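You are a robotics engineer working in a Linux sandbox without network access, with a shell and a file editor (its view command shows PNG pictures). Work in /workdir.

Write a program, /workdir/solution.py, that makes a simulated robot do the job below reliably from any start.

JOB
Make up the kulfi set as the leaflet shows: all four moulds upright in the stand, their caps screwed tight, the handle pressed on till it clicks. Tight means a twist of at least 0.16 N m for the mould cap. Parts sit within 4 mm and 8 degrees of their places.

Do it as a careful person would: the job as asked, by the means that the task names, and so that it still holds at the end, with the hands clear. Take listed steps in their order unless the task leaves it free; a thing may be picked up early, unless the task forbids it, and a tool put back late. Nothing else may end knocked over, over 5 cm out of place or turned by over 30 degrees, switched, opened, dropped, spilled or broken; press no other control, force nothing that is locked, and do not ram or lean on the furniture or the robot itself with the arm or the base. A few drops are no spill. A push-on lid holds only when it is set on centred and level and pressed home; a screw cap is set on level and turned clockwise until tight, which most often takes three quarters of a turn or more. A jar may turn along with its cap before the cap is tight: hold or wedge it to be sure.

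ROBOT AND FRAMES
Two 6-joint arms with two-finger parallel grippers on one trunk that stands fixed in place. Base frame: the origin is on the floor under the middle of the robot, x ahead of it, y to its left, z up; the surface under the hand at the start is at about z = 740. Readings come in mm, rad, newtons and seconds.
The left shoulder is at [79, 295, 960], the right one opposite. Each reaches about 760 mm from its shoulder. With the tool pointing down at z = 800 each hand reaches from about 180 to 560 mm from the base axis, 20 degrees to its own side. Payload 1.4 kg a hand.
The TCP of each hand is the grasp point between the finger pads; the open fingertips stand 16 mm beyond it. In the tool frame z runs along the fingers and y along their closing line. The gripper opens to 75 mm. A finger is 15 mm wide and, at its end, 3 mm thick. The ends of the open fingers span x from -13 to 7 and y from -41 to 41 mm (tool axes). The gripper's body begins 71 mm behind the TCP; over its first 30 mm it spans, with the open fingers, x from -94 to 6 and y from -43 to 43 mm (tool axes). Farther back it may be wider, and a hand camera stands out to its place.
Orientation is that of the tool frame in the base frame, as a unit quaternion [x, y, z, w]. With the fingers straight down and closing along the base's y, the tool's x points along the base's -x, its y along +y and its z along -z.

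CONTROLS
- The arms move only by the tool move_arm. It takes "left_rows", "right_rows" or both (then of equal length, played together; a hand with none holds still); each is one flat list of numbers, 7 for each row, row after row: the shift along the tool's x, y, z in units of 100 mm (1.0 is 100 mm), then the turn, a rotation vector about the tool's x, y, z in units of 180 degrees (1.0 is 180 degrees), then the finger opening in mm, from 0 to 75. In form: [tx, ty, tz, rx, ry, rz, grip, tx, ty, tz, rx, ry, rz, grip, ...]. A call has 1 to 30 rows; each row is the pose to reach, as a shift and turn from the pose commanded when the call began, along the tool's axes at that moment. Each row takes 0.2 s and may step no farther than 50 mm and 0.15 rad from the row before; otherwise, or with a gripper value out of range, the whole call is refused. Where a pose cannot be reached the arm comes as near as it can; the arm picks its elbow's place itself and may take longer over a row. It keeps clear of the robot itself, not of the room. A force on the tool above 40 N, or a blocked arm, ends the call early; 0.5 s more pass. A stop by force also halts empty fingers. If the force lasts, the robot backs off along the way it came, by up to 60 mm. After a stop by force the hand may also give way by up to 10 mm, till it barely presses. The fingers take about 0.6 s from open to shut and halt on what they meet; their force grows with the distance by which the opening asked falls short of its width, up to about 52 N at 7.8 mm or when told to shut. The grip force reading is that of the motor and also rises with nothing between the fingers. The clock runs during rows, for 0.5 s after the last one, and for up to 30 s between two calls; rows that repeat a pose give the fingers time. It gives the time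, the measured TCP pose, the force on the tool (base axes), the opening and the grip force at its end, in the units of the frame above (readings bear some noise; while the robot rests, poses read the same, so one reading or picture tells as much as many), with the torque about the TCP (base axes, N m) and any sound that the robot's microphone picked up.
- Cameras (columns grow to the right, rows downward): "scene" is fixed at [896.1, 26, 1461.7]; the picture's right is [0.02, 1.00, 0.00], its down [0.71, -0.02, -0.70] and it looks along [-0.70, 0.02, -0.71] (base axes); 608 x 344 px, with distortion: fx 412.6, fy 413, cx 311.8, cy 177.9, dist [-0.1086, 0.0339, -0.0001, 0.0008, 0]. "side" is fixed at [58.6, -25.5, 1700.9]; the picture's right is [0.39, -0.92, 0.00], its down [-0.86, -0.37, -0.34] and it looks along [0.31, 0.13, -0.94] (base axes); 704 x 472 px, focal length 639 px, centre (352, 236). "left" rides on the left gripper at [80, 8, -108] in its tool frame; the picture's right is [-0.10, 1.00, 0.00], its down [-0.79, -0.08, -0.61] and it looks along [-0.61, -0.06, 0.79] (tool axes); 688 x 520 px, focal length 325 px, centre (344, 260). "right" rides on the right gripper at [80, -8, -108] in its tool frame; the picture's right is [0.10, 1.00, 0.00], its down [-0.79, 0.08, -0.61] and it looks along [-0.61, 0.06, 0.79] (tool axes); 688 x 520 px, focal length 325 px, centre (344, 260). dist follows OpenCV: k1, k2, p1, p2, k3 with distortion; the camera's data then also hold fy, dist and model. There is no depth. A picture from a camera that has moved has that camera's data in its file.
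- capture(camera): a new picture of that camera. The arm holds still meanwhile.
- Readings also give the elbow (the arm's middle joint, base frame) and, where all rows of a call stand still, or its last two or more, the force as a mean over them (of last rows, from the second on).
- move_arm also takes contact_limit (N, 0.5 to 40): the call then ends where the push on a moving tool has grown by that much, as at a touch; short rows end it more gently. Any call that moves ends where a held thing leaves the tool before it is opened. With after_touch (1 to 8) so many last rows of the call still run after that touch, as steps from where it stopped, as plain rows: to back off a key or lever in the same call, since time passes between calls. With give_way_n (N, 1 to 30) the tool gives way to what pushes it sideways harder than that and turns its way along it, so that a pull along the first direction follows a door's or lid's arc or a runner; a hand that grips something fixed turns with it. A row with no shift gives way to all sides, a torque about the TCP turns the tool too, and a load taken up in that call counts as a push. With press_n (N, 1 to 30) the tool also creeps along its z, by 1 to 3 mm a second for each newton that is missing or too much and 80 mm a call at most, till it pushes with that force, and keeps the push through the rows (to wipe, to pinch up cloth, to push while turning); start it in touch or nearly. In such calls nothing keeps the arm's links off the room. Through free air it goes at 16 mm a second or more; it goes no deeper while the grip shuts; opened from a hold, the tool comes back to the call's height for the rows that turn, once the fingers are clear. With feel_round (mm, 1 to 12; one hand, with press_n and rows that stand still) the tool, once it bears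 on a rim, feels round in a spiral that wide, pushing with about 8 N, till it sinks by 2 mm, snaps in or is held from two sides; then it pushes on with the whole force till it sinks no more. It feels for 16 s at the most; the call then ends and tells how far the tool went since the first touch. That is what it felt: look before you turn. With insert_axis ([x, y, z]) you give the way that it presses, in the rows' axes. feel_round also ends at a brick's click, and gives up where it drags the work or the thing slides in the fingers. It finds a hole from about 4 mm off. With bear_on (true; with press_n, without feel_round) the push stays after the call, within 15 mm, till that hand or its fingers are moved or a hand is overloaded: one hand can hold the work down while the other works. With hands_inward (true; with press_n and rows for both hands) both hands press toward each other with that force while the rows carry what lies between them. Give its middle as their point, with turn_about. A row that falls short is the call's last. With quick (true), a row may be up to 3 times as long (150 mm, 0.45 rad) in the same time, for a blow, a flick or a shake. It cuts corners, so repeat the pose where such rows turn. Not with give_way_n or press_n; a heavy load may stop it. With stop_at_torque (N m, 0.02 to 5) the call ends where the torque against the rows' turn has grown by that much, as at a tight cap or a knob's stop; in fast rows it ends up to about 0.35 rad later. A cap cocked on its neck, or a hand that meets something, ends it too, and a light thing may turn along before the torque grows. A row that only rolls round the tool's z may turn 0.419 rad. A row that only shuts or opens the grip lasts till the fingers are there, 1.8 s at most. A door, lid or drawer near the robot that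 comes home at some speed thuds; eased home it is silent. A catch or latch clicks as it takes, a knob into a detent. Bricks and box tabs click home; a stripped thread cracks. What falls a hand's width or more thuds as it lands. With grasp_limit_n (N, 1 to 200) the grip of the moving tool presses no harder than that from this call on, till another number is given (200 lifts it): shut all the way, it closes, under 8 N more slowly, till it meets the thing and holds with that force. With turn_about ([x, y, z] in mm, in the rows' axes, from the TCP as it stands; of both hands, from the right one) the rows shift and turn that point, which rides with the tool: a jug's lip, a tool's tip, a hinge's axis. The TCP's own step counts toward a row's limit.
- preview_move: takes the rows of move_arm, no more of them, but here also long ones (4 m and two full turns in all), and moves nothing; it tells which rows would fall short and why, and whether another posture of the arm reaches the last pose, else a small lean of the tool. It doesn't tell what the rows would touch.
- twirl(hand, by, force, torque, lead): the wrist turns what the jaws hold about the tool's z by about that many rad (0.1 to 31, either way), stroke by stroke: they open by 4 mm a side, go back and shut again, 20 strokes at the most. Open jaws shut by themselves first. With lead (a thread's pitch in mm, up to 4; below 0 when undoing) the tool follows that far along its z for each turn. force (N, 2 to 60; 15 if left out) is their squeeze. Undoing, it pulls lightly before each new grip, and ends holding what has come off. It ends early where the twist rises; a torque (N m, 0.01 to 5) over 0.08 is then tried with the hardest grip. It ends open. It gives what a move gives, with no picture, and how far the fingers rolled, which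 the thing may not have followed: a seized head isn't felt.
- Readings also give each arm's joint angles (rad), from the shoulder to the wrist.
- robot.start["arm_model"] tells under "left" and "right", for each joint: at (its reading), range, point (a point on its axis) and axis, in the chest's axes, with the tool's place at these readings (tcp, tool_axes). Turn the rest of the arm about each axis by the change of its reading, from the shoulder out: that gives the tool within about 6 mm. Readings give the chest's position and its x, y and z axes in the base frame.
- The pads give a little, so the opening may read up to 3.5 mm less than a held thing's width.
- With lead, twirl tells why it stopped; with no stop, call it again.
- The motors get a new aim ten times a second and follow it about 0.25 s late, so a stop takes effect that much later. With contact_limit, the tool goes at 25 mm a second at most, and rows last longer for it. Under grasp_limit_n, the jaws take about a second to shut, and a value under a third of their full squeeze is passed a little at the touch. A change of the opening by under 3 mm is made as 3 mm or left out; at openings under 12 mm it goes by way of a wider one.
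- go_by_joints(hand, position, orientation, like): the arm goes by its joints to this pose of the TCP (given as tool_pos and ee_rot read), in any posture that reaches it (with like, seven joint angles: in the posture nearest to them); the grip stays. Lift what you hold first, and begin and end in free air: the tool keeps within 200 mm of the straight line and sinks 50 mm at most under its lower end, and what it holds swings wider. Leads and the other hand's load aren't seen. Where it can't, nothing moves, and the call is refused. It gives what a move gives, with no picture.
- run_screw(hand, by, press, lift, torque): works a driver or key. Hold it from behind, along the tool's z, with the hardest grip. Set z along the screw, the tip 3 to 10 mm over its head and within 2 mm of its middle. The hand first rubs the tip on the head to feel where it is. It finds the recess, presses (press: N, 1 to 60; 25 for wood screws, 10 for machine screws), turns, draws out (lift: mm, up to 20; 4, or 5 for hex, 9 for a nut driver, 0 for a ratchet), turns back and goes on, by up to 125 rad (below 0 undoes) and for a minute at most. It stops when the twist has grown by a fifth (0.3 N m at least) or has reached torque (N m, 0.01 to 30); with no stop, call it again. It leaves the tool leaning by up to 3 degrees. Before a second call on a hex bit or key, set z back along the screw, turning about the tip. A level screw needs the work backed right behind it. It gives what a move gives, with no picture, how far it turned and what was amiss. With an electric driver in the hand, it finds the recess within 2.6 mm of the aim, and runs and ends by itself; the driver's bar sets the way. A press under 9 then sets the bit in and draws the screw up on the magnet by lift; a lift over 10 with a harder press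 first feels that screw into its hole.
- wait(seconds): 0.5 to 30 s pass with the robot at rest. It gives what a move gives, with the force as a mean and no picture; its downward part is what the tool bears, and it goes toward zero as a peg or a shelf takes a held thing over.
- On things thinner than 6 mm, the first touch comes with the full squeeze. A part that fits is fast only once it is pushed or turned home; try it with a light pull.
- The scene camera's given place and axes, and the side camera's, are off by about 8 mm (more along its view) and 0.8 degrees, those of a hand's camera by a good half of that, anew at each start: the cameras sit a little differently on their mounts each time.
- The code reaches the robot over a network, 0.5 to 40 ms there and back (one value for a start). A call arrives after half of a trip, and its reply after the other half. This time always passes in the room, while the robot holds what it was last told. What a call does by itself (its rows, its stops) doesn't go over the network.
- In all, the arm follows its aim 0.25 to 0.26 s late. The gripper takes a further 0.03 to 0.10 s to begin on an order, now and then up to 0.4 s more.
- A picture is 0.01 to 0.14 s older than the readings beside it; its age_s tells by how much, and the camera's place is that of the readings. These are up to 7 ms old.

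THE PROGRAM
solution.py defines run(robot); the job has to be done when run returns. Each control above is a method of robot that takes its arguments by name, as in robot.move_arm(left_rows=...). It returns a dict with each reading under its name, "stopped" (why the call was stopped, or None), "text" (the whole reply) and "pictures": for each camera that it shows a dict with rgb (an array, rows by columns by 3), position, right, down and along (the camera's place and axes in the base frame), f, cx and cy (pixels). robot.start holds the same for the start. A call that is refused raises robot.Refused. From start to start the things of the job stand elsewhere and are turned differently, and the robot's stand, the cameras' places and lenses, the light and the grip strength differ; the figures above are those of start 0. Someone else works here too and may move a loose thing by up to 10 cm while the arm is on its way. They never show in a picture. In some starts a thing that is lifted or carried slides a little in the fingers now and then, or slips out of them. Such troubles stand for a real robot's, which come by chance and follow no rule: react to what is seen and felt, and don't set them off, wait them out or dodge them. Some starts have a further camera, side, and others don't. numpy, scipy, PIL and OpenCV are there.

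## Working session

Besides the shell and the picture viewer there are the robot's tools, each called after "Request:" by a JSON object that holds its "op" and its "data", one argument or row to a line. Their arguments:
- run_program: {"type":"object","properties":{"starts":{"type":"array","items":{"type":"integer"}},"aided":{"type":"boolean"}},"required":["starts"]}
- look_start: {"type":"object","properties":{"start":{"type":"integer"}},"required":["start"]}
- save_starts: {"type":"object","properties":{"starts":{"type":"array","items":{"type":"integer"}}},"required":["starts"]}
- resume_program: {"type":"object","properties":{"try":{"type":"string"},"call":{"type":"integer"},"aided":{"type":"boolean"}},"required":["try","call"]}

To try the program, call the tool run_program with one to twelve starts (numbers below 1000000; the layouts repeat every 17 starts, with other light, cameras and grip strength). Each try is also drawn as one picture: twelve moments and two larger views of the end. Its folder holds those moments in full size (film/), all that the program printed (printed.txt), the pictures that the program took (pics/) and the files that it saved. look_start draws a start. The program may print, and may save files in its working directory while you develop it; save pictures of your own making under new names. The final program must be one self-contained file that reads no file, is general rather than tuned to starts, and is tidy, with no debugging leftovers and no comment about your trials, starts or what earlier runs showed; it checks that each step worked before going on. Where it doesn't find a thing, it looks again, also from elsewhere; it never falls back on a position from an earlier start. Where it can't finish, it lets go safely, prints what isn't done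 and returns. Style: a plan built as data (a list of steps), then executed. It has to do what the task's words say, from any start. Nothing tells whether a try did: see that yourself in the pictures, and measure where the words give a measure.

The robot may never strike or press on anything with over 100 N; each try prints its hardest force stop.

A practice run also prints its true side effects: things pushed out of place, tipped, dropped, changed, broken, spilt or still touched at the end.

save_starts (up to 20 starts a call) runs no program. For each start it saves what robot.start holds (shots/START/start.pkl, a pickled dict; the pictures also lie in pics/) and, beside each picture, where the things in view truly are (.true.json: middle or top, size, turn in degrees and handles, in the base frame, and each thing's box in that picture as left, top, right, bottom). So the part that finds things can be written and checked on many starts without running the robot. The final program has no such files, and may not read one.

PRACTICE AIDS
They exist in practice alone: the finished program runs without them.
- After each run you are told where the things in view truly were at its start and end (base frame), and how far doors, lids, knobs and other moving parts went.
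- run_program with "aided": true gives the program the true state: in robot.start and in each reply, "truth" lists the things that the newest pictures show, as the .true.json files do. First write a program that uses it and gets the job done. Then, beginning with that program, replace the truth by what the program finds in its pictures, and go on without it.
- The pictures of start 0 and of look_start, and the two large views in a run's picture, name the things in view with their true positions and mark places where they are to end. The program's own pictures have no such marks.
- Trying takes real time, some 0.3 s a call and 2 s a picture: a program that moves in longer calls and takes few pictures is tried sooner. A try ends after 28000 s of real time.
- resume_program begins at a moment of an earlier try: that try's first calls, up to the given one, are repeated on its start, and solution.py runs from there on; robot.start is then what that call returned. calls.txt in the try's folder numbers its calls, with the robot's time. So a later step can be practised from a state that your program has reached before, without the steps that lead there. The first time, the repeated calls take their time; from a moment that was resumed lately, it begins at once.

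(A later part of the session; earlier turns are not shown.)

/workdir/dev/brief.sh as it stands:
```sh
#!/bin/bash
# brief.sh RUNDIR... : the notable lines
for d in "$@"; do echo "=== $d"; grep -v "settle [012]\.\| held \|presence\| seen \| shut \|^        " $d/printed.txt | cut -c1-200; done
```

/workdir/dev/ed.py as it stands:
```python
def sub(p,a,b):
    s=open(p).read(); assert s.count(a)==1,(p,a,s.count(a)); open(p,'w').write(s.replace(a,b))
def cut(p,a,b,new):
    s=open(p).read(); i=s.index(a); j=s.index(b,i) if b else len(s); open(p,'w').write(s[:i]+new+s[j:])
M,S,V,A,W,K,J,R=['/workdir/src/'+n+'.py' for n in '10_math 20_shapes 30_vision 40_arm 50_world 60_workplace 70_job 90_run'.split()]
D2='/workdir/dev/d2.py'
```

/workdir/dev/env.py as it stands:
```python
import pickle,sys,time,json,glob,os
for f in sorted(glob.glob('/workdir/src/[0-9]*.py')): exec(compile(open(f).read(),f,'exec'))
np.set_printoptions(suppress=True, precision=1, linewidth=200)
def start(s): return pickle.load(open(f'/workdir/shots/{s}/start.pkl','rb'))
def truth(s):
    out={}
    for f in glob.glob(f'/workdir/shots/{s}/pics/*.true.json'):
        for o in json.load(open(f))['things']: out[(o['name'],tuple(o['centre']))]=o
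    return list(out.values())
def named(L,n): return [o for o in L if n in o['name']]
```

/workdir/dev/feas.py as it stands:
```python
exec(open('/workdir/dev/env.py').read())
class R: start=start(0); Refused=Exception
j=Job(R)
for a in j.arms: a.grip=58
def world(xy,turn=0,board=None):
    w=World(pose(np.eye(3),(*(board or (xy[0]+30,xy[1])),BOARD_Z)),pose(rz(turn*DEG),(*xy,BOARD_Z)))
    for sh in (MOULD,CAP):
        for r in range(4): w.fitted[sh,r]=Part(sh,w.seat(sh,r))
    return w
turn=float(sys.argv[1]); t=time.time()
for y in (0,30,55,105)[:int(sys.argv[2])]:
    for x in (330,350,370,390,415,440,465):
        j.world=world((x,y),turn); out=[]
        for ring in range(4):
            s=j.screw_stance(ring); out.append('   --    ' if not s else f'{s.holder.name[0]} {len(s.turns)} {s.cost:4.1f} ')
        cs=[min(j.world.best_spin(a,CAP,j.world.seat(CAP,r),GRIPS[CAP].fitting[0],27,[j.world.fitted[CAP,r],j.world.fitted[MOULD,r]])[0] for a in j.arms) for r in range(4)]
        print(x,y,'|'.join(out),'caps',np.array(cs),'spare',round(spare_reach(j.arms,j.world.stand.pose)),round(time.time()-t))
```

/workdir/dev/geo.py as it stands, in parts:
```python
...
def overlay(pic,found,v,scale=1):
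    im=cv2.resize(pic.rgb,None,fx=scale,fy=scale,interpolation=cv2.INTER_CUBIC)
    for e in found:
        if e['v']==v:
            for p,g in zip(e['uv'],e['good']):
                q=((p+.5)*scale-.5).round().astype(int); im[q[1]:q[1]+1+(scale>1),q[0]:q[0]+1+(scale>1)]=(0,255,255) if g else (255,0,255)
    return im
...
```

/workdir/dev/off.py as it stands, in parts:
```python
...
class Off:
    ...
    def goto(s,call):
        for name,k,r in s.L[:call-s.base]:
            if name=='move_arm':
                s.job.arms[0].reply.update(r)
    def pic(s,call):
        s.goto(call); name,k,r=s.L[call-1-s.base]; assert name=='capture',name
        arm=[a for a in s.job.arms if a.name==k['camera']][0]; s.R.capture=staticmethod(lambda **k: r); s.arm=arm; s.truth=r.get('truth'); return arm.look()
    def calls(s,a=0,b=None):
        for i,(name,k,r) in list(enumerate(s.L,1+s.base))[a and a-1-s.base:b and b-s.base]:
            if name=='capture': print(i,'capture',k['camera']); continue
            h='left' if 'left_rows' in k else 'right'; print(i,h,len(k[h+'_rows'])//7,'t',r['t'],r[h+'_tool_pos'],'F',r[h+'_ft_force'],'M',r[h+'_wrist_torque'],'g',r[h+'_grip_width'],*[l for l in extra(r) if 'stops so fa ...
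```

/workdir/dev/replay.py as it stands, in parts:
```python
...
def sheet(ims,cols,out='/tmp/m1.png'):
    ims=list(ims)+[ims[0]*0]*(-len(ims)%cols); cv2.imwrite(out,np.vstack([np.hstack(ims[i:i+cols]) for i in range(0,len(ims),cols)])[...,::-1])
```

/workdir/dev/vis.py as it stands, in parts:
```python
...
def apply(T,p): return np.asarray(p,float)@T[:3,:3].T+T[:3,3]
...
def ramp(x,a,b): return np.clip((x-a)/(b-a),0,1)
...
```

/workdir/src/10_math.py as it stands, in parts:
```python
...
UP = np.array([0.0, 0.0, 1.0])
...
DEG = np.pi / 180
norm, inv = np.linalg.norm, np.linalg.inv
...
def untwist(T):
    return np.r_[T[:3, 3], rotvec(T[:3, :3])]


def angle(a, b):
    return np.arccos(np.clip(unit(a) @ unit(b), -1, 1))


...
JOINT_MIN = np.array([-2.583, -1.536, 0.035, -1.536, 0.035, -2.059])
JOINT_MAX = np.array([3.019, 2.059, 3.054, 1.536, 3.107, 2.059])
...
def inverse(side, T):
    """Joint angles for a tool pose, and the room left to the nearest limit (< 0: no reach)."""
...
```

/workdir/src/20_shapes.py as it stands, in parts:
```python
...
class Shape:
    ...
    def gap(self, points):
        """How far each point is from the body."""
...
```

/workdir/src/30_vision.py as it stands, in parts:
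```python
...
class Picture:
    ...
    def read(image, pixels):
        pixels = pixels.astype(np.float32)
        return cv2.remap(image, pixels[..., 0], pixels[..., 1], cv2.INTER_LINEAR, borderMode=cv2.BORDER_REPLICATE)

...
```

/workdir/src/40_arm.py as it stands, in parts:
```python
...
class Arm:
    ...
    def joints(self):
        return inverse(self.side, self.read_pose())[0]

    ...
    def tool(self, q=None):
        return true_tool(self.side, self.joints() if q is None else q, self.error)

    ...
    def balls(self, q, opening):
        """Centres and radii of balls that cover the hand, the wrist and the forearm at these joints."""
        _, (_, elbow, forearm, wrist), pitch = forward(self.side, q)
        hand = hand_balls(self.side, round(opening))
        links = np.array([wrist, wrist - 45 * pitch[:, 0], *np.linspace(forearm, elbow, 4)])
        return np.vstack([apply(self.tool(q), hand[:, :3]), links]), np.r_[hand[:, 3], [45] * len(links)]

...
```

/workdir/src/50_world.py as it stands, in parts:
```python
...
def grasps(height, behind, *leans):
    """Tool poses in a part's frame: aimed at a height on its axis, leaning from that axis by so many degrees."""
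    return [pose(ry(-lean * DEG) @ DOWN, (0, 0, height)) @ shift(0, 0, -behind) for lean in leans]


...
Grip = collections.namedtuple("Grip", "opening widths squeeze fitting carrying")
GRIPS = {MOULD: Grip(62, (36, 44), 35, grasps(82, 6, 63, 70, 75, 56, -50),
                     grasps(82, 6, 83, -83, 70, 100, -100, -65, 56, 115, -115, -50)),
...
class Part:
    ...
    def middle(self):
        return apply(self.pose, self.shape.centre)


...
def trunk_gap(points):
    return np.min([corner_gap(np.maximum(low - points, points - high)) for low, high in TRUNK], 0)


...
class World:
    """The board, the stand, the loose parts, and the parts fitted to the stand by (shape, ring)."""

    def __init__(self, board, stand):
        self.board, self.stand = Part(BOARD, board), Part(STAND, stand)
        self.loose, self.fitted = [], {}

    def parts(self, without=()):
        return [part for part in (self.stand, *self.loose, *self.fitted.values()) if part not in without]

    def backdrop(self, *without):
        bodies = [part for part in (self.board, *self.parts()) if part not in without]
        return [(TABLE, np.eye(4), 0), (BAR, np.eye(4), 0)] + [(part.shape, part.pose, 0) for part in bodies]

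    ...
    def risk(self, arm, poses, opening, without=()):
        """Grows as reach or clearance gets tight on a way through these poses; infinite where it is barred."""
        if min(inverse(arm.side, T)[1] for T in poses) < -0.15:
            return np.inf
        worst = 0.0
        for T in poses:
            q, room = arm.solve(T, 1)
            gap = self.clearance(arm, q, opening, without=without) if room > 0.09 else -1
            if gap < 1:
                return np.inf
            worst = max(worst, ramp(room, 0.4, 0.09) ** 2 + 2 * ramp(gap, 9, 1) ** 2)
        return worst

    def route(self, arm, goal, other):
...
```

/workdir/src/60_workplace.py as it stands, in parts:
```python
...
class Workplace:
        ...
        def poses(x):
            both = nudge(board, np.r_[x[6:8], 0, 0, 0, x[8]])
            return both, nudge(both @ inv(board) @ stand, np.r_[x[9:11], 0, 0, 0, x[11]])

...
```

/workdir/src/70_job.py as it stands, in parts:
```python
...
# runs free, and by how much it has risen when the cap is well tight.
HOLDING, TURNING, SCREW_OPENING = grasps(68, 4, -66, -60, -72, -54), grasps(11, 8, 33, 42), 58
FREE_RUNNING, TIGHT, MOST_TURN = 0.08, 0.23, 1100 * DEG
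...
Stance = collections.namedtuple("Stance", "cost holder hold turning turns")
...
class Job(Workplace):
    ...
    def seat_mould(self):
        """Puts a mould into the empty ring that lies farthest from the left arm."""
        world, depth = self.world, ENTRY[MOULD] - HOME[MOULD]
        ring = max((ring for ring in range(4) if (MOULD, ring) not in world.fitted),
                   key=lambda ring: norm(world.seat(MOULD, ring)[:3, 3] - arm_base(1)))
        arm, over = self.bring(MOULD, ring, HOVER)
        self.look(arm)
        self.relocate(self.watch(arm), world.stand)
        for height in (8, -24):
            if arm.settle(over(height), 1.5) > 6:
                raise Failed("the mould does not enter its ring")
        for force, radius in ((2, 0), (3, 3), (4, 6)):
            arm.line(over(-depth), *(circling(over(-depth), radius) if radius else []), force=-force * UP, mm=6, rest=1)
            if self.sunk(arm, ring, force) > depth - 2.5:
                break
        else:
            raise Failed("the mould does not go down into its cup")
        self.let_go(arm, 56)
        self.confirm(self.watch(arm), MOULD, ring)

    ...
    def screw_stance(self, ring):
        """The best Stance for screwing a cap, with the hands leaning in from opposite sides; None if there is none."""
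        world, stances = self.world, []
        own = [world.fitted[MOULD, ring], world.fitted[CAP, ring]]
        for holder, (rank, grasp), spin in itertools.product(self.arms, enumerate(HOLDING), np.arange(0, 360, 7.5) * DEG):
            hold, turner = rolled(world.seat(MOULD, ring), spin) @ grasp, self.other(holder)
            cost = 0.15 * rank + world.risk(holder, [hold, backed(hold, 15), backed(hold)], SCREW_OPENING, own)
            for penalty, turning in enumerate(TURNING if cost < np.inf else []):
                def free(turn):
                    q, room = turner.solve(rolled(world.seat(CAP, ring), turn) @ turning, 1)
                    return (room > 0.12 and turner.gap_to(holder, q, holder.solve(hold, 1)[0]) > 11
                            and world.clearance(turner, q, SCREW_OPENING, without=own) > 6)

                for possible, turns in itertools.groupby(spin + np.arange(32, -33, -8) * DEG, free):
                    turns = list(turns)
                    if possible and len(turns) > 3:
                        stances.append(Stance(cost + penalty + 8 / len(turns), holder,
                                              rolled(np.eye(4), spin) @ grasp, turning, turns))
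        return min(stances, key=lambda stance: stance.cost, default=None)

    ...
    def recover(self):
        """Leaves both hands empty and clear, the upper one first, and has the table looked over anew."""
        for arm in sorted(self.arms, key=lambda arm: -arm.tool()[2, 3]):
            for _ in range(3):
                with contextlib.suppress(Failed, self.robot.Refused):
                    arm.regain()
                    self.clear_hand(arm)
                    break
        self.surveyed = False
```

Request:
{"op": "run_program", "data": {
  "starts": [18,23,31],
  "aided": true
}}

```text
start 18: the program ran to its end; ended at 1220 s after 573 calls; force stops 0; side effects: none; picture: runs/035_start18/film.png
truly, at the start (base frame, mm): kulfi mould middle [398.0, 295.0, 768.0], turned -90.0 degrees; kulfi mould middle [398.0, 370.0, 768.0], turned -90.0 degrees; kulfi mould middle [533.0, 295.0, 768.0], turned -90.0 degrees; kulfi mould middle [533.0, 370.0, 768.0], turned -90.0 degrees; mould cap middle [519.0, -224.0, 757.0], turned -10.0 degrees; mould cap middle [525.0, -47.0, 760.0], turned 1.0 degrees; mould cap middle [433.0, -224.0, 757.0], turned 142.0 degrees; mould cap middle [389.0, -133.0, 760.0], turned -158.0 degrees; stand handle middle [362.0, 175.0, 763.0], turned 5.0 degrees; green kit board middle [465.0, 105.0, 750.0], turned -90.0 degrees; kulfi stand middle [515.0, 105.0, 779.0], turned -90.0 degrees
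truly, at the end (base frame, mm): kulfi mould middle [420.0, -19.0, 804.0], turned -100.0 degrees; kulfi mould middle [419.0, 58.0, 804.0], turned -106.0 degrees; kulfi mould middle [343.0, 58.0, 804.0], turned 163.0 degrees; kulfi mould middle [344.0, -19.0, 804.0], turned -165.0 degrees; mould cap middle [344.0, -19.0, 853.0], turned 33.0 degrees; mould cap middle [420.0, -19.0, 853.0], turned -112.0 degrees; mould cap middle [343.0, 58.0, 853.0], turned 116.0 degrees; mould cap middle [419.0, 58.0, 849.0], turned 100.0 degrees; stand handle middle [362.0, 175.0, 764.0], turned 5.0 degrees
[('cap', 3), ('cap', 2), ('cap', 1), ('cap', 0), ('mould', 3), ('mould', 2), ('mould', 1), ('mould', 0)]
        stand [382.4  21.  780.3] tilt 0.2 dir 10 | true [382.0, 19.0, 779.0] tilt 0 off [0.4 2.  1.3]
        handle [362.6 177.  763.5] tilt 87.3 dir 109 | true [362.0, 175.0, 764.0] tilt 87 off [ 0.6  2.  -0.5]
#524 == screw cap 3 tight  (real 1294, busy 1198, t None)
     #524 stance ('right', 1.33, 9, 72, 33) skew -0.1
     #527 seen stand [377.9  21.9 779.5] tilt 0.2 dir 30 | true [382.0, 19.0, 779.0] tilt 0 off [-4.1  2.9  0.5]
     #528 settle 0.7 [346.5 -40.2 830.8] trim [0. 0. 0. 0. 0. 0.]
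     #531 settle 7.3 [341. -20. 824.] trim [ 13.3  21.7   8.4  10.4  19.9 -17.9]
#531 FAILED at ['tighten_cap', 'tighten_cap', 'come_down']
Could not screw cap 3 tight: the fingers came down on something.
#534 == find the parts  (real 1325, busy 1227, t 1137.4)
       presence handle 0.13720119
       presence cap 1.0
       presence cap 1.0
       presence cap 1.0
       presence cap 1.0
     #548 fitted [('cap', 3), ('cap', 2), ('cap', 1), ('cap', 0), ('mould', 3), ('mould', 2), ('mould', 1), ('mould', 0)]
        stand [383.3  21.  779. ] tilt 0.1 dir 22 | true [382.0, 20.0, 779.0] tilt 0 off [1.3 1.  0. ]
        handle [362.4 177.7 763.3] tilt 87.3 dir 109 | true [362.0, 175.0, 764.0] tilt 87 off [ 0.4  2.7 -0.7]
#548 == screw cap 3 tight  (real 1348, busy 1246, t None)
     #548 stance ('right', 1.32, 9, 72, 33) skew 0.5
     #551 seen stand [379.4  22.8 780.9] tilt 0.0 dir 96 | true [382.0, 20.0, 779.0] tilt 0 off [-2.6  2.8  1.9]
     #552 settle 1.7 [347.9 -39.3 832.1] trim [0. 0. 0. 0. 0. 0.]
     #555 settle 4.7 [342.4 -19.1 825.3] trim [  2.9  14.2   0.   11.   26.7 -16.3]
#555 FAILED at ['tighten_cap', 'tighten_cap', 'come_down']
Could not screw cap 3 tight: the fingers came down on something.
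#558 == find the parts  (real 1379, busy 1275, t 1189.0)
       presence handle 0.11768437
       presence cap 1.0
       presence cap 1.0
       presence cap 1.0
       presence cap 1.0
     #572 fitted [('cap', 3), ('cap', 2), ('cap', 1), ('cap', 0), ('mould', 3), ('mould', 2), ('mould', 1), ('mould', 0)]
        stand [382.9  21.5 779.3] tilt 0.1 dir -148 | true [382.0, 20.0, 779.0] tilt 0 off [0.9 1.5 0.3]
        handle [362.1 177.9 763.3] tilt 87.3 dir 109 | true [362.0, 175.0, 764.0] tilt 87 off [ 0.1  2.9 -0.7]
Not done: screw cap 3 tight; screw cap 4 tight; set the handle on; press the handle till it clicks; check the set.
end real 1405 calls 573

start 23: the program ran to its end; ended at 1105 s after 527 calls; force stops 0; side effects: none; picture: runs/035_start23/film.png
truly, at the start (base frame, mm): kulfi mould middle [348.0, 245.0, 768.0], turned -90.0 degrees; kulfi mould middle [348.0, 320.0, 768.0], turned -90.0 degrees; kulfi mould middle [483.0, 245.0, 768.0], turned -90.0 degrees; kulfi mould middle [483.0, 320.0, 768.0], turned -90.0 degrees; mould cap middle [316.0, -50.0, 760.0], turned -131.0 degrees; mould cap middle [323.0, 82.0, 760.0], turned -172.0 degrees; mould cap middle [333.0, 162.0, 760.0], turned -131.0 degrees; mould cap middle [527.0, -136.0, 760.0], turned -48.0 degrees; stand handle middle [430.0, 163.0, 765.0], turned 89.0 degrees; green kit board middle [415.0, 55.0, 750.0], turned -90.0 degrees; kulfi stand middle [465.0, 55.0, 779.0], turned -90.0 degrees
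truly, at the end (base frame, mm): kulfi mould middle [421.0, 47.0, 804.0], turned -98.0 degrees; kulfi mould middle [418.0, -28.0, 804.0], turned -151.0 degrees; kulfi mould middle [344.0, 51.0, 804.0], turned -175.0 degrees; kulfi mould middle [341.0, -26.0, 804.0], turned -156.0 degrees; mould cap middle [344.0, 51.0, 853.0], turned 87.0 degrees; mould cap middle [341.0, -26.0, 849.0], turned -105.0 degrees; mould cap middle [421.0, 47.0, 853.0], turned -86.0 degrees; mould cap middle [418.0, -28.0, 853.0], turned 124.0 degrees; stand handle middle [381.0, 11.0, 845.0], turned 143.0 degrees
 8 6 7 5 7 13 10 8 6 10 11 4 10 9 6 4 11 8 8 12 10 7 7 1 7 12 6 8 9 22 25 30 32 0.39 -0.26
     #453 seen stand [380.6   9.7 781. ] tilt 0.1 dir -45 | true [382.0, 10.0, 779.0] tilt 0 off [-1.4 -0.3  2. ]
#453 == screw cap 4 tight  (real 1069, busy 1002, t None)
     #453 stance ('right', 1.35, 6, 66, 33) skew -2.3
     #457 seen stand [380.   10.1 781.1] tilt 0.1 dir 29 | true [382.0, 10.0, 779.0] tilt 0 off [-2.   0.1  2.1]
     #458 settle 1.6 [424.5 -52.2 834.8] trim [0. 0. 0. 0. 0. 0.]
     #461 settle 1.4 [417.6 -33.3 825.8] trim [ 1.9 -1.9  3.9 -2.9 -1.9  1.6]
     #462 shut mould right 37.1 30.7 [416.6 -33.  824.9] z [-28.2  77.3 -36.6]
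     #465 settle 1.5 [412.  -14.1 879.8] trim [0. 0. 0. 0. 0. 0.]
     #468 settle 0.9 [415.3 -25.6 861.4] trim [-3.9 -2.1  1.7 -2.6 -0.5 -0.6]
     #479 seen stand [380.9   9.4 781.2] tilt 0.1 dir 11 | true [382.0, 10.0, 779.0] tilt 0 off [-1.1 -0.6  2.2]
#479 == set the handle on  (real 1138, busy 1069, t None)
     #482 seen handle [429.9 165.9 762.8] tilt 87.3 dir 100 | true [429.0, 167.0, 764.0] tilt 87 off [ 0.9 -1.1 -1.2]
     #483 settle 2.0 [421.4 213.4 789.9] trim [0. 0. 0. 0. 0. 0.]
     #485 settle 1.1 [423.1 204.1 770. ] trim [-0.8  4.4 -6.8  0.6 -0.5 -3.4]
     #486 shut handle left 24.5 51.2 [422.9 203.5 770.7] z [  6.8 -37.8 -81.4]
     #488 held handle [424.3 182.9 804. ] tilt 87.7 dir 99 | true [423.0, 184.0, 806.0] tilt 87 off [ 1.3 -1.1 -2. ] in tool [31.8  0.4 25.1] [-50.9  -0.8 -26.3]
     #493 settle 1.1 [376.   15.2 955.7] trim [-3.6 -2.4  3.3 -7.4 -0.9 -1. ]
     #497 seen stand [381.2   8.  779.8] tilt 0.0 dir 110 | true [382.0, 10.0, 779.0] tilt 0 off [-0.8 -2.   0.8]
     #499 settle 0.7 [379.3  10.6 901.4] trim [-2.5  0.7  0.  -8.6  1.3 -1. ]
     #501 sunk 6.1 2 F [ 0.1 -0.8 -0.4] tilt 0.7
     #505 seen stand [379.8   9.4 779.9] tilt 0.1 dir 108 | true [381.0, 11.0, 779.0] tilt 0 off [-1.2 -1.6  0.9]
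     #505 sunk 6.8 0 F [ 1.4 -0.8  0.6] tilt 0.8
       presence handle 0.9975555
#510 == press the handle till it clicks  (real 1237, busy 1165, t None)
     #513 seen stand [382.    9.1 779.5] tilt 0.0 dir 5 | true [381.0, 11.0, 779.0] tilt 0 off [ 1.  -1.9  0.5]
     #514 settle 0.7 [383.4   8.3 920.6] trim [0. 0. 0. 0. 0. 0.]
    >> 518 heard: snap
#519 == check the set  (real 1261, busy 1188, t 1080.7)
       presence handle 1.0
       presence cap 0.9961027
       presence cap 1.0
       presence cap 1.0
       presence cap 0.9998058
The kulfi set is made up.
end real 1279 calls 527

start 31: the program ran to its end; ended at 1157 s after 535 calls; force stops 0; side effects: none; picture: runs/035_start31/film.png
truly, at the start (base frame, mm): kulfi mould middle [398.0, 195.0, 768.0], turned -90.0 degrees; kulfi mould middle [398.0, 270.0, 768.0], turned -90.0 degrees; kulfi mould middle [533.0, 195.0, 768.0], turned -90.0 degrees; kulfi mould middle [533.0, 270.0, 768.0], turned -90.0 degrees; mould cap middle [465.0, -277.0, 760.0], turned 66.0 degrees; mould cap middle [381.0, -70.0, 760.0], turned 39.0 degrees; mould cap middle [574.0, -140.0, 760.0], turned 143.0 degrees; mould cap middle [540.0, -287.0, 760.0], turned -90.0 degrees; stand handle middle [615.0, -293.0, 758.0], turned 1.0 degrees; green kit board middle [465.0, 5.0, 750.0], turned -90.0 degrees; kulfi stand middle [515.0, 5.0, 779.0], turned -90.0 degrees
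truly, at the end (base frame, mm): kulfi mould middle [430.0, 40.0, 804.0], turned -152.0 degrees; kulfi mould middle [427.0, -35.0, 804.0], turned -97.0 degrees; kulfi mould middle [351.0, -33.0, 804.0], turned 178.0 degrees; kulfi mould middle [355.0, 44.0, 804.0], turned -169.0 degrees; mould cap middle [430.0, 40.0, 853.0], turned 45.0 degrees; mould cap middle [355.0, 44.0, 853.0], turned -97.0 degrees; mould cap middle [427.0, -35.0, 853.0], turned -97.0 degrees; mould cap middle [351.0, -33.0, 849.0], turned 130.0 degrees; stand handle middle [391.0, 4.0, 845.0], turned -117.0 degrees
 779.0] tilt 0 off [-0.5  1.9  1.8]
#473 == set the handle on  (real 1143, busy 1075, t None)
     #477 seen handle [ 617.  -294.6  759.1] tilt 97.2 dir 18 | true [615.0, -294.0, 758.0] tilt 97 off [ 2.  -0.6  1.1]
     #478 settle 1.5 [ 604.1 -301.7  785.2] trim [0. 0. 0. 0. 0. 0.]
     #481 settle 2.4 [ 611.5 -297.   765.1] trim [ 0.7  0.5 16.2 -8.9  3.5 -0.1]
     #482 shut handle right 10.6 56.5 [ 615.1 -295.4  768.9] z [ 31.8  19.3 -81.9]
     #484 held handle [ 597.6 -302.2  796.8] tilt 98.0 dir 18 | true [595.0, -302.0, 796.0] tilt 98 off [ 2.6 -0.2  0.8] in tool [ 0.8  0.  10.9] [-49.2  -0.1  29.4]
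     #486 held handle [ 373.3 -256.7  796. ] tilt 89.3 dir 8 | true [373.0, -257.0, 797.0] tilt 87 off [ 0.3  0.3 -1. ] in tool [ 1.5  0.  11.3] [-48.5   0.1  30.6]
     #488 settle 1.1 [ 368.  -257.6  785.6] trim [ 1.7 -2.5  0.8 -2.4  3.2  2.6]
     #493 seen handle [ 369.4 -262.6  763.2] tilt 87.3 dir 6 | true [368.0, -263.0, 764.0] tilt 87 off [ 1.4  0.4 -0.8]
     #495 seen handle [ 367.  -264.2  763.6] tilt 87.3 dir 6 | true [368.0, -263.0, 764.0] tilt 87 off [-1.  -1.2 -0.4]
     #496 settle 0.3 [ 410.4 -259.6  792.3] trim [0. 0. 0. 0. 0. 0.]
     #497 settle 0.4 [ 404.6 -260.2  771.1] trim [0. 0. 0. 0. 0. 0.]
     #498 shut handle right 24.5 56.5 [ 404.4 -260.4  771.1] z [-23.4  -2.8 -86.9]
     #500 held handle [ 379.6 -262.5  809.4] tilt 89.4 dir 6 | true [380.0, -262.0, 809.0] tilt 88 off [-0.4 -0.5  0.4] in tool [34.   0.1 17.2] [-55.1   0.1 -15.8]
     #504 settle 0.7 [384.4   2.8 953.1] trim [-0.3 -1.8 -3.6  0.1  1.   2.3]
     #508 seen stand [391.5   5.1 779.3] tilt 0.1 dir -54 | true [391.0, 4.0, 779.0] tilt 0 off [0.5 1.1 0.3]
     #509 settle 0.7 [388.4   2.7 899.2] trim [-0.3 -1.8 -3.6  0.1  1.   2.3]
     #511 sunk 7.2 2 F [1.8 0.8 0.1] tilt 1.0
     #515 seen stand [390.9   4.4 779.4] tilt 0.1 dir -48 | true [391.0, 4.0, 779.0] tilt 0 off [-0.1  0.4  0.4]
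     #515 sunk 8.3 0 F [ 1.1  1.4 -0.8] tilt 0.3
       presence handle 1.0
#520 == press the handle till it clicks  (real 1279, busy 1203, t None)
     #523 seen stand [391.2   4.7 779.7] tilt 0.0 dir -102 | true [391.0, 4.0, 779.0] tilt 0 off [0.2 0.7 0.7]
     #524 settle 0.7 [390.5   6.  920.8] trim [0. 0. 0. 0. 0. 0.]
    >> 527 heard: snap
#528 == check the set  (real 1299, busy 1223, t 1135.7)
       presence handle 1.0
       presence cap 0.9993284
       presence cap 1.0
       presence cap 1.0
       presence cap 0.9935358
The kulfi set is made up.
end real 1315 calls 535
```

```bash
cd /workdir; dev/brief.sh runs/035_start18 | grep -v "fitted\|find the parts" | head -90; grep -A8 "screw cap 3" runs/035_start18/printed.txt | head -24
```

```text
=== runs/035_start18
#0 == calibrate the arms  (real 0, busy 0, t 0)
     #23 calibrated left [15.1  5.5 -0.8] [ 0.2 -0.   0.  -0.   0.3 -0.5  4.  -0.5  2.2] [ 2.5 -0.2  2.4] [-0.1  0.1 -0.1  0.4  0.4]
     #45 calibrated right [-11.6  -6.8   7.3] [-0.8 -0.4 -0.3 -0.1  0.2  0.7 -3.8 -2.9  4.3] [2.7 0.5 3.3] [0.  0.3 0.2 0.4 0.5]
#60 == bring the stand within reach  (real 126, busy 106, t None)
#74 == stand mould 1 upright  (real 158, busy 137, t None)
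     #90 sunk 38.8 2 F [-3.2  2.   3. ] tilt 0.4
#95 == stand mould 2 upright  (real 208, busy 185, t None)
     #111 sunk 39.1 2 F [-2.2  1.5  4.7] tilt 0.1
#116 == stand mould 3 upright  (real 261, busy 234, t None)
     #150 sunk 39.5 2 F [-0.3  0.1  4.7] tilt 0.3
#155 == stand mould 4 upright  (real 344, busy 314, t None)
     #192 sunk 38.7 2 F [-1.6 -0.7  2.9] tilt 0.4
#196 == set cap 1 on  (real 438, busy 404, t None)
     #234 hooked left [ 5.5  8.3 -0. ] skew -0.1 raw sunk 8.0
     #235 sunk 7.8 5 F [ 1.2 -0.7  6.2] tilt 0.9
#239 == set cap 2 on  (real 563, busy 511, t None)
     #254 hooked right [ 7.7 -6.3 -0. ] skew -0.7 raw sunk 8.3
     #255 sunk 8.2 5 F [-4.6 -5.   4.7] tilt 0.2
#259 == set cap 3 on  (real 607, busy 554, t None)
     #272 hooked right [-6.9  7.2  0. ] skew -1.9 raw sunk 7.5
     #273 sunk 7.4 5 F [3.1 0.8 4.1] tilt 0.7
#277 == set cap 4 on  (real 653, busy 598, t None)
     #308 hooked right [ 6.1 -7.9 -0. ] skew -0.4 raw sunk 8.0
     #309 sunk 7.8 5 F [-2.5 -1.3  2.7] tilt 0.3
#313 == screw cap 1 tight  (real 757, busy 685, t None)
     #313 stance ('left', 1.14, 7, 66, 33) skew -0.4
     #397 tight right 48 twists 10 10 12 5 6 7 10 9 8 10 8 4 12 6 9 8 8 6 6 7 4 8 11 8 8 8 8 6 9 3 7 4 14 26 38 0.41 -0.35
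#403 == screw cap 2 tight  (real 1001, busy 928, t None)
     #403 stance ('left', 2.3, 8, 60, 42) skew 0.1
#428 == screw cap 3 tight  (real 1075, busy 1000, t None)
     #428 stance ('right', 1.36, 9, 72, 33) skew -0.4
     #435 settle 4.7 [342.2 -19.8 825.5] trim [  2.2  13.    3.1   7.8  20.9 -14.1]
#435 FAILED at ['tighten_cap', 'tighten_cap', 'come_down']
Could not screw cap 3 tight: the fingers came down on something.
#452 == screw cap 3 tight  (real 1132, busy 1051, t None)
     #452 stance ('right', 1.35, 9, 72, 33) skew -0.2
     #459 settle 5.6 [342.2 -19.5 825.4] trim [  7.4  16.2   8.   13.2  16.5 -12.5]
#459 FAILED at ['tighten_cap', 'tighten_cap', 'come_down']
Could not screw cap 3 tight: the fingers came down on something.
#476 == screw cap 3 tight  (real 1184, busy 1099, t None)
     #476 stance ('right', 1.32, 9, 72, 33) skew 0.6
     #483 settle 5.0 [343.  -19.6 825.4] trim [  2.7  14.1   0.9  13.   24.4 -19.5]
#483 FAILED at ['tighten_cap', 'tighten_cap', 'come_down']
Could not screw cap 3 tight: the fingers came down on something.
#500 == screw cap 3 tight  (real 1239, busy 1148, t None)
     #500 stance ('right', 1.35, 9, 72, 33) skew -0.2
     #507 settle 4.5 [342.1 -19.3 825.5] trim [  4.2  15.    0.4  14.   19.2 -17.9]
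#507 FAILED at ['tighten_cap', 'tighten_cap', 'come_down']
Could not screw cap 3 tight: the fingers came down on something.
#524 == screw cap 3 tight  (real 1294, busy 1198, t None)
     #524 stance ('right', 1.33, 9, 72, 33) skew -0.1
     #531 settle 7.3 [341. -20. 824.] trim [ 13.3  21.7   8.4  10.4  19.9 -17.9]
#531 FAILED at ['tighten_cap', 'tighten_cap', 'come_down']
Could not screw cap 3 tight: the fingers came down on something.
#548 == screw cap 3 tight  (real 1348, busy 1246, t None)
     #548 stance ('right', 1.32, 9, 72, 33) skew 0.5
     #555 settle 4.7 [342.4 -19.1 825.3] trim [  2.9  14.2   0.   11.   26.7 -16.3]
#555 FAILED at ['tighten_cap', 'tighten_cap', 'come_down']
Could not screw cap 3 tight: the fingers came down on something.
Not done: screw cap 3 tight; screw cap 4 tight; set the handle on; press the handle till it clicks; check the set.
end real 1405 calls 573
#428 == screw cap 3 tight  (real 1075, busy 1000, t None)
     #428 stance ('right', 1.36, 9, 72, 33) skew -0.4
     #431 seen stand [379.2  22.2 781.1] tilt 0.1 dir 39 | true [382.0, 19.0, 779.0] tilt 0 off [-2.8  3.2  2.1]
     #432 settle 0.2 [347.7 -39.9 832.3] trim [0. 0. 0. 0. 0. 0.]
     #435 settle 4.7 [342.2 -19.8 825.5] trim [  2.2  13.    3.1   7.8  20.9 -14.1]
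#435 FAILED at ['tighten_cap', 'tighten_cap', 'come_down']
Could not screw cap 3 tight: the fingers came down on something.
#438 == find the parts  (real 1107, busy 1030, t 931.9)
       presence handle 0.11809956
       presence cap 1.0
       presence cap 1.0
       presence cap 1.0
       presence cap 1.0
     #452 fitted [('cap', 3), ('cap', 2), ('cap', 1), ('cap', 0), ('mould', 3), ('mould', 2), ('mould', 1), ('mould', 0)]
        stand [382.6  21.3 780.1] tilt 0.2 dir 6 | true [382.0, 19.0, 779.0] tilt 0 off [0.6 2.3 1.1]
--
#452 == screw cap 3 tight  (real 1132, busy 1051, t None)
     #452 stance ('right', 1.35, 9, 72, 33) skew -0.2
     #455 seen stand [379.3  22.4 781. ] tilt 0.1 dir 27 | true [382.0, 19.0, 779.0] tilt 0 off [-2.7  3.4  2. ]
     #456 settle 0.2 [347.7 -39.7 832.2] trim [0. 0. 0. 0. 0. 0.]
     #459 settle 5.6 [342.2 -19.5 825.4] trim [  7.4  16.2   8.   13.2  16.5 -12.5]
#459 FAILED at ['tighten_cap', 'tighten_cap', 'come_down']
Could not screw cap 3 tight: the fingers came down on something.
#462 == find the parts  (real 1163, busy 1080, t 983.1)
```

```bash
cd /workdir; dev/brief.sh runs/035_start23 runs/035_start31 | grep -v "==.*real"; grep -h "shut mould" runs/035*/printed.txt | awk '$6<40 && $5<39'
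```

```text
=== runs/035_start23
     #24 calibrated left [-15.3   2.2   5.6] [ 0.6 -0.4  0.3 -0.1  0.4  0.1 -4.1 -1.6  3.8] [2.6 0.3 2.8] [-0.4  0.1 -0.2  0.5  0.4]
     #48 calibrated right [1.4 0.1 1.9] [-0.3 -0.7  0.3  0.1  0.6 -0.1  0.5  1.7 -1.1] [ 2.8 -0.2  2.3] [-0.3  0.  -0.1  0.4  0.4]
     #63 fitted []
     #125 sunk 38.4 2 F [-1.4  0.8  3.6] tilt 0.6
     #147 sunk 38.5 2 F [-0.6  0.6  3.8] tilt 0.2
     #184 sunk 39.0 2 F [-0.6  1.5  4.2] tilt 0.2
     #221 sunk 38.4 2 F [-1.5  0.5  6.4] tilt 0.3
     #240 hooked left [-5.8 -8.1  0. ] skew -0.2 raw sunk 7.5
     #241 sunk 7.5 5 F [ 5.4 -2.9  5.1] tilt 0.3
     #260 hooked right [ 7.7 -6.3 -0. ] skew 0.1 raw sunk 7.9
     #261 sunk 7.4 5 F [-2.4 -1.3  2.7] tilt 2.2
     #280 hooked right [ 6.9 -7.2 -0. ] skew 0.7 raw sunk 8.0
     #281 sunk 8.5 5 F [-2.9 -1.1  3.7] tilt 1.7
     #301 hooked right [-6.  8.  0.] skew -1.0 raw sunk 7.4
     #302 sunk 7.4 5 F [-1.8 -2.6  3.9] tilt 1.1
     #306 stance ('left', 2.15, 8, 60, 42) skew -1.0
     #329 stance ('left', 1.16, 7, 66, 33) skew -2.4
     #353 stance ('right', 1.7, 6, 66, 33) skew -2.7
     #447 tight left 40 twists 8 10 9 8 11 10 8 6 6 6 8 6 7 5 7 13 10 8 6 10 11 4 10 9 6 4 11 8 8 12 10 7 7 1 7 12 6 8 9 22 25 30 32 0.39 -0.26
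     #453 stance ('right', 1.35, 6, 66, 33) skew -2.3
     #501 sunk 6.1 2 F [ 0.1 -0.8 -0.4] tilt 0.7
     #505 sunk 6.8 0 F [ 1.4 -0.8  0.6] tilt 0.8
    >> 518 heard: snap
The kulfi set is made up.
end real 1279 calls 527
=== runs/035_start31
     #22 calibrated left [-1.5  3.   3.2] [ 0.4 -0.4  0.5 -0.2  0.5  0.1 -0.4 -2.1  0.6] [ 2.3 -0.3  1.9] [ 0.3  0.2 -0.   0.4  0.5]
     #46 calibrated right [ 8.6 -2.1  1.9] [-0.4 -0.6 -0.  -0.   0.5  0.   1.8 -1.  -0.3] [2.7 0.2 2.6] [ 0.   0.1 -0.   0.4  0.5]
     #61 fitted []
     #107 sunk 38.9 2 F [-1.3  1.6  3.8] tilt 0.1
     #129 sunk 38.7 2 F [-0.6  1.1  3.8] tilt 0.2
     #167 sunk 39.0 2 F [-1.8  0.   4.2] tilt 0.2
     #206 sunk 38.6 2 F [-0.5  0.2  3.1] tilt 0.3
     #245 hooked left [ 5.6  8.3 -0. ] skew 0.4 raw sunk 7.8
     #246 sunk 8.1 5 F [ 2.1 -1.3  5.9] tilt 0.4
     #265 hooked right [-7.6  6.5  0. ] skew 0.6 raw sunk 7.8
     #266 sunk 7.5 5 F [2.  0.4 5.6] tilt 1.7
     #286 hooked right [ 6.8 -7.3 -0. ] skew 0.3 raw sunk 7.3
     #287 sunk 7.6 5 F [-4.7 -2.3  2.7] tilt 2.3
     #309 hooked right [-5.9  8.1  0. ] skew -1.8 raw sunk 7.8
     #310 sunk 7.8 5 F [ 1.3 -0.7  6.4] tilt 1.5
     #314 stance ('left', 1.14, 7, 66, 33) skew -1.8
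     #336 stance ('left', 1.26, 7, 66, 33) skew -2.3
     #360 stance ('right', 1.42, 7, 66, 33) skew -2.7
     #443 tight left 48 twists 10 5 7 8 9 8 10 6 7 9 10 9 8 6 6 10 8 8 10 4 8 11 8 4 8 8 6 9 8 6 8 8 19 26 29 36 0.4 -0.31
     #449 stance ('right', 1.14, 7, 66, 33) skew -2.5
     #511 sunk 7.2 2 F [1.8 0.8 0.1] tilt 1.0
     #515 sunk 8.3 0 F [ 1.1  1.4 -0.8] tilt 0.3
    >> 527 heard: snap
The kulfi set is made up.
end real 1315 calls 535
     #321 shut mould left 36.5 34.7 [419.9  58.7 824. ] z [-22.4 -79.1 -36.6]
     #410 shut mould left 37.4 34.0 [343.6  61.6 825.8] z [-11.4 -77.1 -45. ]
     #313 shut mould left 38.2 32.5 [420.4  46.  826.6] z [-23.1 -74.3 -45.2]
     #337 shut mould left 37.1 29.9 [344.6  50.  825.2] z [-14.5 -80.9 -36.7]
     #359 shut mould right 36.7 30.4 [341.4 -30.4 824.6] z [-17.7  80.3 -36.6]
     #462 shut mould right 37.1 30.7 [416.6 -33.  824.9] z [-28.2  77.3 -36.6]
     #320 shut mould left 37.6 31.6 [428.7  42.6 824.9] z [-25.  -78.2 -36.8]
     #345 shut mould left 38.2 33.5 [354.5  46.7 826.3] z [-25.2 -78.2 -36.7]
     #368 shut mould right 37.2 32.0 [351.1 -33.9 825.4] z [-17.9  80.2 -36.8]
     #456 shut mould right 37.3 32.5 [427.9 -36.9 825.1] z [-17.6  80.3 -36.8]
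```

```bash
cd /workdir; cat > /tmp/a.py <<'EOF'
exec(open('/workdir/dev/off.py').read())
J=Off('035_start18',435,0); w=J.world
J.calls(429,438)
np.set_printoptions(precision=3)
for c in (430,432,433,434,435):
    J.goto(c); a=J.job.arms[1]; print(c,a.joints(),a.tool()[:3,3])
print('cmd',inverse(-1,a.command),JOINT_MIN,JOINT_MAX)
print('want',inverse(-1,a.command)[0]-a.trim, a.tool(inverse(-1,a.command)[0]-a.trim)[:3,3])
pts,r=a.balls(a.joints(),58)
for p in w.parts(): g=p.shape.gap(apply(inv(p.pose),pts))-r; print(p.shape.name,p.middle().round(),g.min().round(1),apply(inv(a.tool()),pts[g.argmin()]).round())
print('floor',(pts[:,2]-r).min(),'trunk',(trunk_gap(pts)-r).min())
p=J.pic(431); sheet([overlay(p,[(q.shape,q.pose,1) for q in w.parts()])],1)
EOF
python3 /tmp/a.py; ls runs/035_start18/film
```

```text
429 left 18 t 907.5 [246.7, 469.3, 998.8] F [0.4, -0.4, -2.2] M [-0.02, 0.0, 0.01] g 58.2
430 right 26 t 915.3 [358.7, -57.7, 829.9] F [-1.9, 1.4, 1.6] M [0.01, 0.02, -0.03] g 57.5
431 capture right
432 right 15 t 918.9 [352.8, -34.4, 820.2] F [1.5, -1.1, -0.4] M [0.02, 0.02, 0.01] g 57.5
433 right 14 t 922.3 [350.9, -13.6, 816.9] F [-2.0, -0.4, 0.8] M [-0.06, 0.03, 0.01] g 57.5
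434 right 13 t 925.4 [350.6, -13.1, 816.6] F [-1.8, -0.5, 1.5] M [0.04, 0.06, 0.0] g 57.5
435 right 13 t 928.5 [350.0, -13.2, 817.2] F [-0.9, -1.1, 3.8] M [-0.19, 0.03, 0.06] g 57.5
436 right 2 t 929.5 [350.1, -13.4, 817.3] F [0.3, -0.7, -1.0] M [0.02, 0.0, 0.0] g 57.5
437 right 3 t 930.6 [350.1, -13.4, 817.3] F [-0.5, -0.5, -1.4] M [0.03, 0.03, -0.01] g 57.5
438 right 3 t 931.9 [357.6, -52.9, 833.5] F [-5.2, 1.7, 2.2] M [0.07, -0.01, -0.04] g 57.5
430 [0.221 0.902 1.865 0.577 0.353 1.339] [355.251 -62.823 840.48 ]
432 [0.288 0.89  1.944 0.302 0.353 1.554] [347.786 -39.951 832.14 ]
433 [0.345 0.89  1.995 0.06  0.351 1.744] [344.224 -19.756 829.783]
434 [0.346 0.893 1.988 0.075 0.349 1.742] [344.037 -19.233 829.392]
435 [0.346 0.891 1.993 0.065 0.347 1.74 ] [343.343 -19.365 830.049]
cmd (array([0.349, 0.906, 1.996, 0.074, 0.371, 1.725]), np.float64(0.33423499222939945)) [-2.583 -1.536  0.035 -1.536  0.035 -2.059] [3.019 2.059 3.054 1.536 3.107 2.059]
want [0.347 0.893 1.993 0.067 0.35  1.739] [343.01  -19.476 828.692]
stand [379.  22. 781.] 14.6 [-26. -29.  -6.]
handle [363. 178. 763.] 139.1 [-8. 31. 15.]
mould [418. -16. 804.] 11.0 [  6.  46. -35.]
mould [418.  61. 804.] 54.3 [ 6. 31. 15.]
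mould [341. -16. 805.] 7.9 [  6. -29.   2.]
mould [341.  60. 804.] 42.2 [ 6. 29. 15.]
cap [417.  61. 850.] 50.8 [ 6. 31. 15.]
cap [341.  60. 850.] 39.3 [ 6. 29. 15.]
cap [341. -16. 850.] 6.8 [  6. -29.  -6.]
cap [418. -16. 850.] 7.0 [  6.  46. -35.]
floor 761.6979464459077 trunk 140.9633913418646
00_0s.png
01_33s.png
02_93s.png
03_129s.png
04_189s.png
05_267s.png
06_418s.png
07_602s.png
08_747s.png
09_874s.png
10_1080s.png
11_1220s.png
```

View /tmp/m1.png

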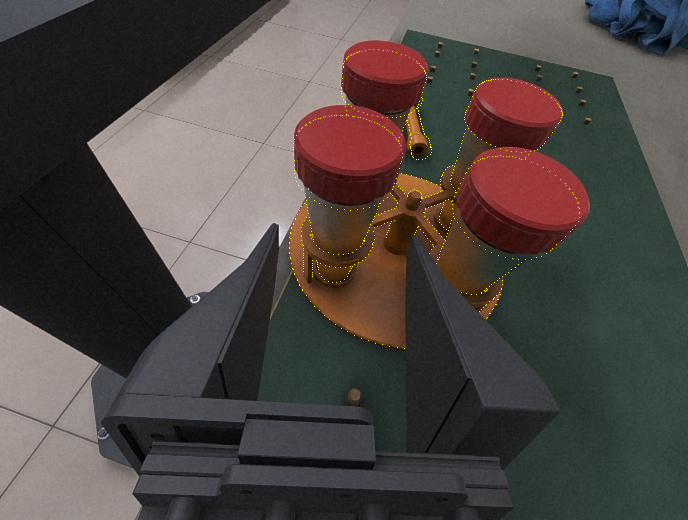

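```bash
cd /workdir; python3 - <<'EOF'
exec(open('/workdir/dev/ed.py').read())
sub(J,'grasps(68, 4, -66, -60, -72, -54), grasps(11, 8, 33, 42)','grasps(68, 4, -66, -60, -54), grasps(11, 8, 33, 42, 50)')
sub(J,'depth - 2.5','depth - 4')
sub(W,'Grip(62, (36, 44)','Grip(62, (32, 44)')
sub(W,'''    """The board, the stand, the loose parts, and the parts fitted to the stand by (shape, ring)."""
''','''    """The board, the stand, the loose parts, and the parts fitted to the stand by (shape, ring).

    mishaps are the tool poses at which a step has failed.
    """
''')
sub(W,'self.loose, self.fitted = [], {}','self.loose, self.fitted, self.mishaps = [], {}, []')
sub(W,'''"""Grows as reach or clearance gets tight on a way through these poses; infinite where it is barred."""''','''"""Grows where reach or clearance is tight in these poses, or the first is near a mishap; infinite if barred."""''')
sub(W,'''        return worst
''','''        apart = [norm(untwist(inv(T) @ poses[0]) / ([40] * 3 + [0.35] * 3)) for T in self.mishaps]
        return worst + 0.6 * ramp(np.array(apart), 1, 0).sum()
''')
sub(J,'''key=lambda arm: -arm.tool()[2, 3]):
''','''key=lambda arm: -arm.tool()[2, 3]):
            if self.world:
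                self.world.mishaps.append(arm.tool())
''')
sub(J,'Stance(cost + penalty + 8','Stance(cost + 0.4 * penalty + 8')
EOF
cat > /tmp/f.py <<'EOF'
exec(open('/workdir/dev/feas.py').read().split('turn=float')[0])
t=time.time()
for turn in map(float,sys.argv[1:]):
  for y in (0,25):
    for x in (355,380,405,435):
        j.world=world((x,y),turn); out=[]
        for ring in range(4):
            s=j.screw_stance(ring); out.append('      -       ' if not s else f'{s.holder.name[0]} {len(s.turns)} {s.cost:.1f} {angle(-s.hold[:3,2],UP)/DEG:.0f} {angle(-s.turning[:3,2],UP)/DEG:.0f} ')
        print(turn,x,y,' | '.join(out),round(time.time()-t),flush=True)
EOF
(timeout 550 python3 /tmp/f.py 0 20 > /tmp/f0.txt &  timeout 550 python3 /tmp/f.py 8 -8 > /tmp/f1.txt; wait); cat /tmp/f0.txt /tmp/f1.txt
```

```text
0.0 355 0 l 7 1.1 66 33  | l 7 1.3 66 33  | r 7 1.3 66 33  | r 7 1.1 66 33  3
0.0 380 0 l 7 1.1 66 33  | l 7 1.3 66 33  | r 7 1.3 66 33  | r 7 1.1 66 33  6
0.0 405 0 l 7 1.1 66 33  | l 7 1.3 66 33  | r 7 1.3 66 33  | r 7 1.1 66 33  8
0.0 435 0 l 7 1.2 66 33  | l 7 1.3 66 33  | r 7 1.3 66 33  | r 7 1.2 66 33  11
0.0 355 25 l 7 1.1 66 33  | l 7 1.3 66 33  | r 7 1.6 66 33  | r 7 1.1 66 33  14
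0.0 380 25 l 7 1.1 66 33  | l 7 1.3 66 33  | r 7 1.4 66 33  | r 7 1.1 66 33  17
0.0 405 25 l 7 1.1 66 33  | l 7 1.2 66 33  | r 7 1.3 66 33  | r 7 1.1 66 33  20
0.0 435 25 l 8 1.4 66 42  | l 7 1.2 66 33  | r 7 1.3 66 33  | r 7 1.1 66 33  24
20.0 355 0 l 7 1.1 66 33  |       -        | r 7 1.1 66 33  | r 7 1.1 66 33  29
20.0 380 0 l 7 1.1 66 33  |       -        | r 7 1.1 66 33  | r 7 1.1 66 33  32
20.0 405 0 l 7 1.1 66 33  |       -        | r 7 1.1 66 33  | r 7 1.1 66 33  35
20.0 435 0 l 7 1.1 66 33  |       -        | r 7 1.1 66 33  | r 9 1.3 66 42  39
20.0 355 25 l 7 1.1 66 33  |       -        | r 7 1.1 66 33  | r 7 1.1 66 33  43
20.0 380 25 l 7 1.1 66 33  |       -        | r 7 1.1 66 33  | r 7 1.1 66 33  46
20.0 405 25 l 7 1.1 66 33  |       -        | r 7 1.1 66 33  | r 7 1.2 66 33  49
20.0 435 25 l 9 1.3 66 42  |       -        | r 7 1.1 66 33  | r 7 1.2 66 33  52
8.0 355 0 l 7 1.1 66 33  |       -        | r 7 1.1 66 33  | r 7 1.1 66 33  3
8.0 380 0 l 7 1.1 66 33  | l 8 2.7 60 42  | r 7 1.1 66 33  | r 7 1.1 66 33  6
8.0 405 0 l 7 1.1 66 33  | l 7 2.2 66 33  | r 7 1.1 66 33  | r 7 1.1 66 33  8
8.0 435 0 l 7 1.1 66 33  | l 7 1.9 66 33  | r 7 1.1 66 33  | r 7 1.2 66 33  11
8.0 355 25 l 7 1.1 66 33  | l 7 1.8 66 33  | r 7 1.3 66 33  | r 7 1.1 66 33  14
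8.0 380 25 l 7 1.1 66 33  | l 7 1.6 66 33  | r 7 1.2 66 33  | r 7 1.1 66 33  17
8.0 405 25 l 7 1.1 66 33  | l 7 1.5 66 33  | r 7 1.1 66 33  | r 7 1.1 66 33  20
8.0 435 25 l 8 1.4 66 42  | l 7 1.4 66 33  | r 7 1.1 66 33  | r 7 1.1 66 33  23
-8.0 355 0 l 7 1.1 66 33  | l 7 1.1 66 33  |       -        | r 7 1.1 66 33  26
-8.0 380 0 l 7 1.1 66 33  | l 7 1.1 66 33  | r 8 2.7 60 42  | r 7 1.1 66 33  30
-8.0 405 0 l 7 1.1 66 33  | l 7 1.1 66 33  | r 7 2.2 66 33  | r 7 1.1 66 33  34
-8.0 435 0 l 7 1.2 66 33  | l 7 1.1 66 33  | r 7 1.9 66 33  | r 7 1.1 66 33  36
-8.0 355 25 l 7 1.1 66 33  | l 7 1.1 66 33  |       -        | r 7 1.1 66 33  39
-8.0 380 25 l 7 1.1 66 33  | l 7 1.1 66 33  |       -        | r 7 1.1 66 33  42
-8.0 405 25 l 7 1.1 66 33  | l 7 1.1 66 33  |       -        | r 7 1.1 66 33  45
-8.0 435 25 l 8 1.4 66 42  | l 7 1.1 66 33  | r 9 3.4 54 50  | r 7 1.1 66 33  48
```

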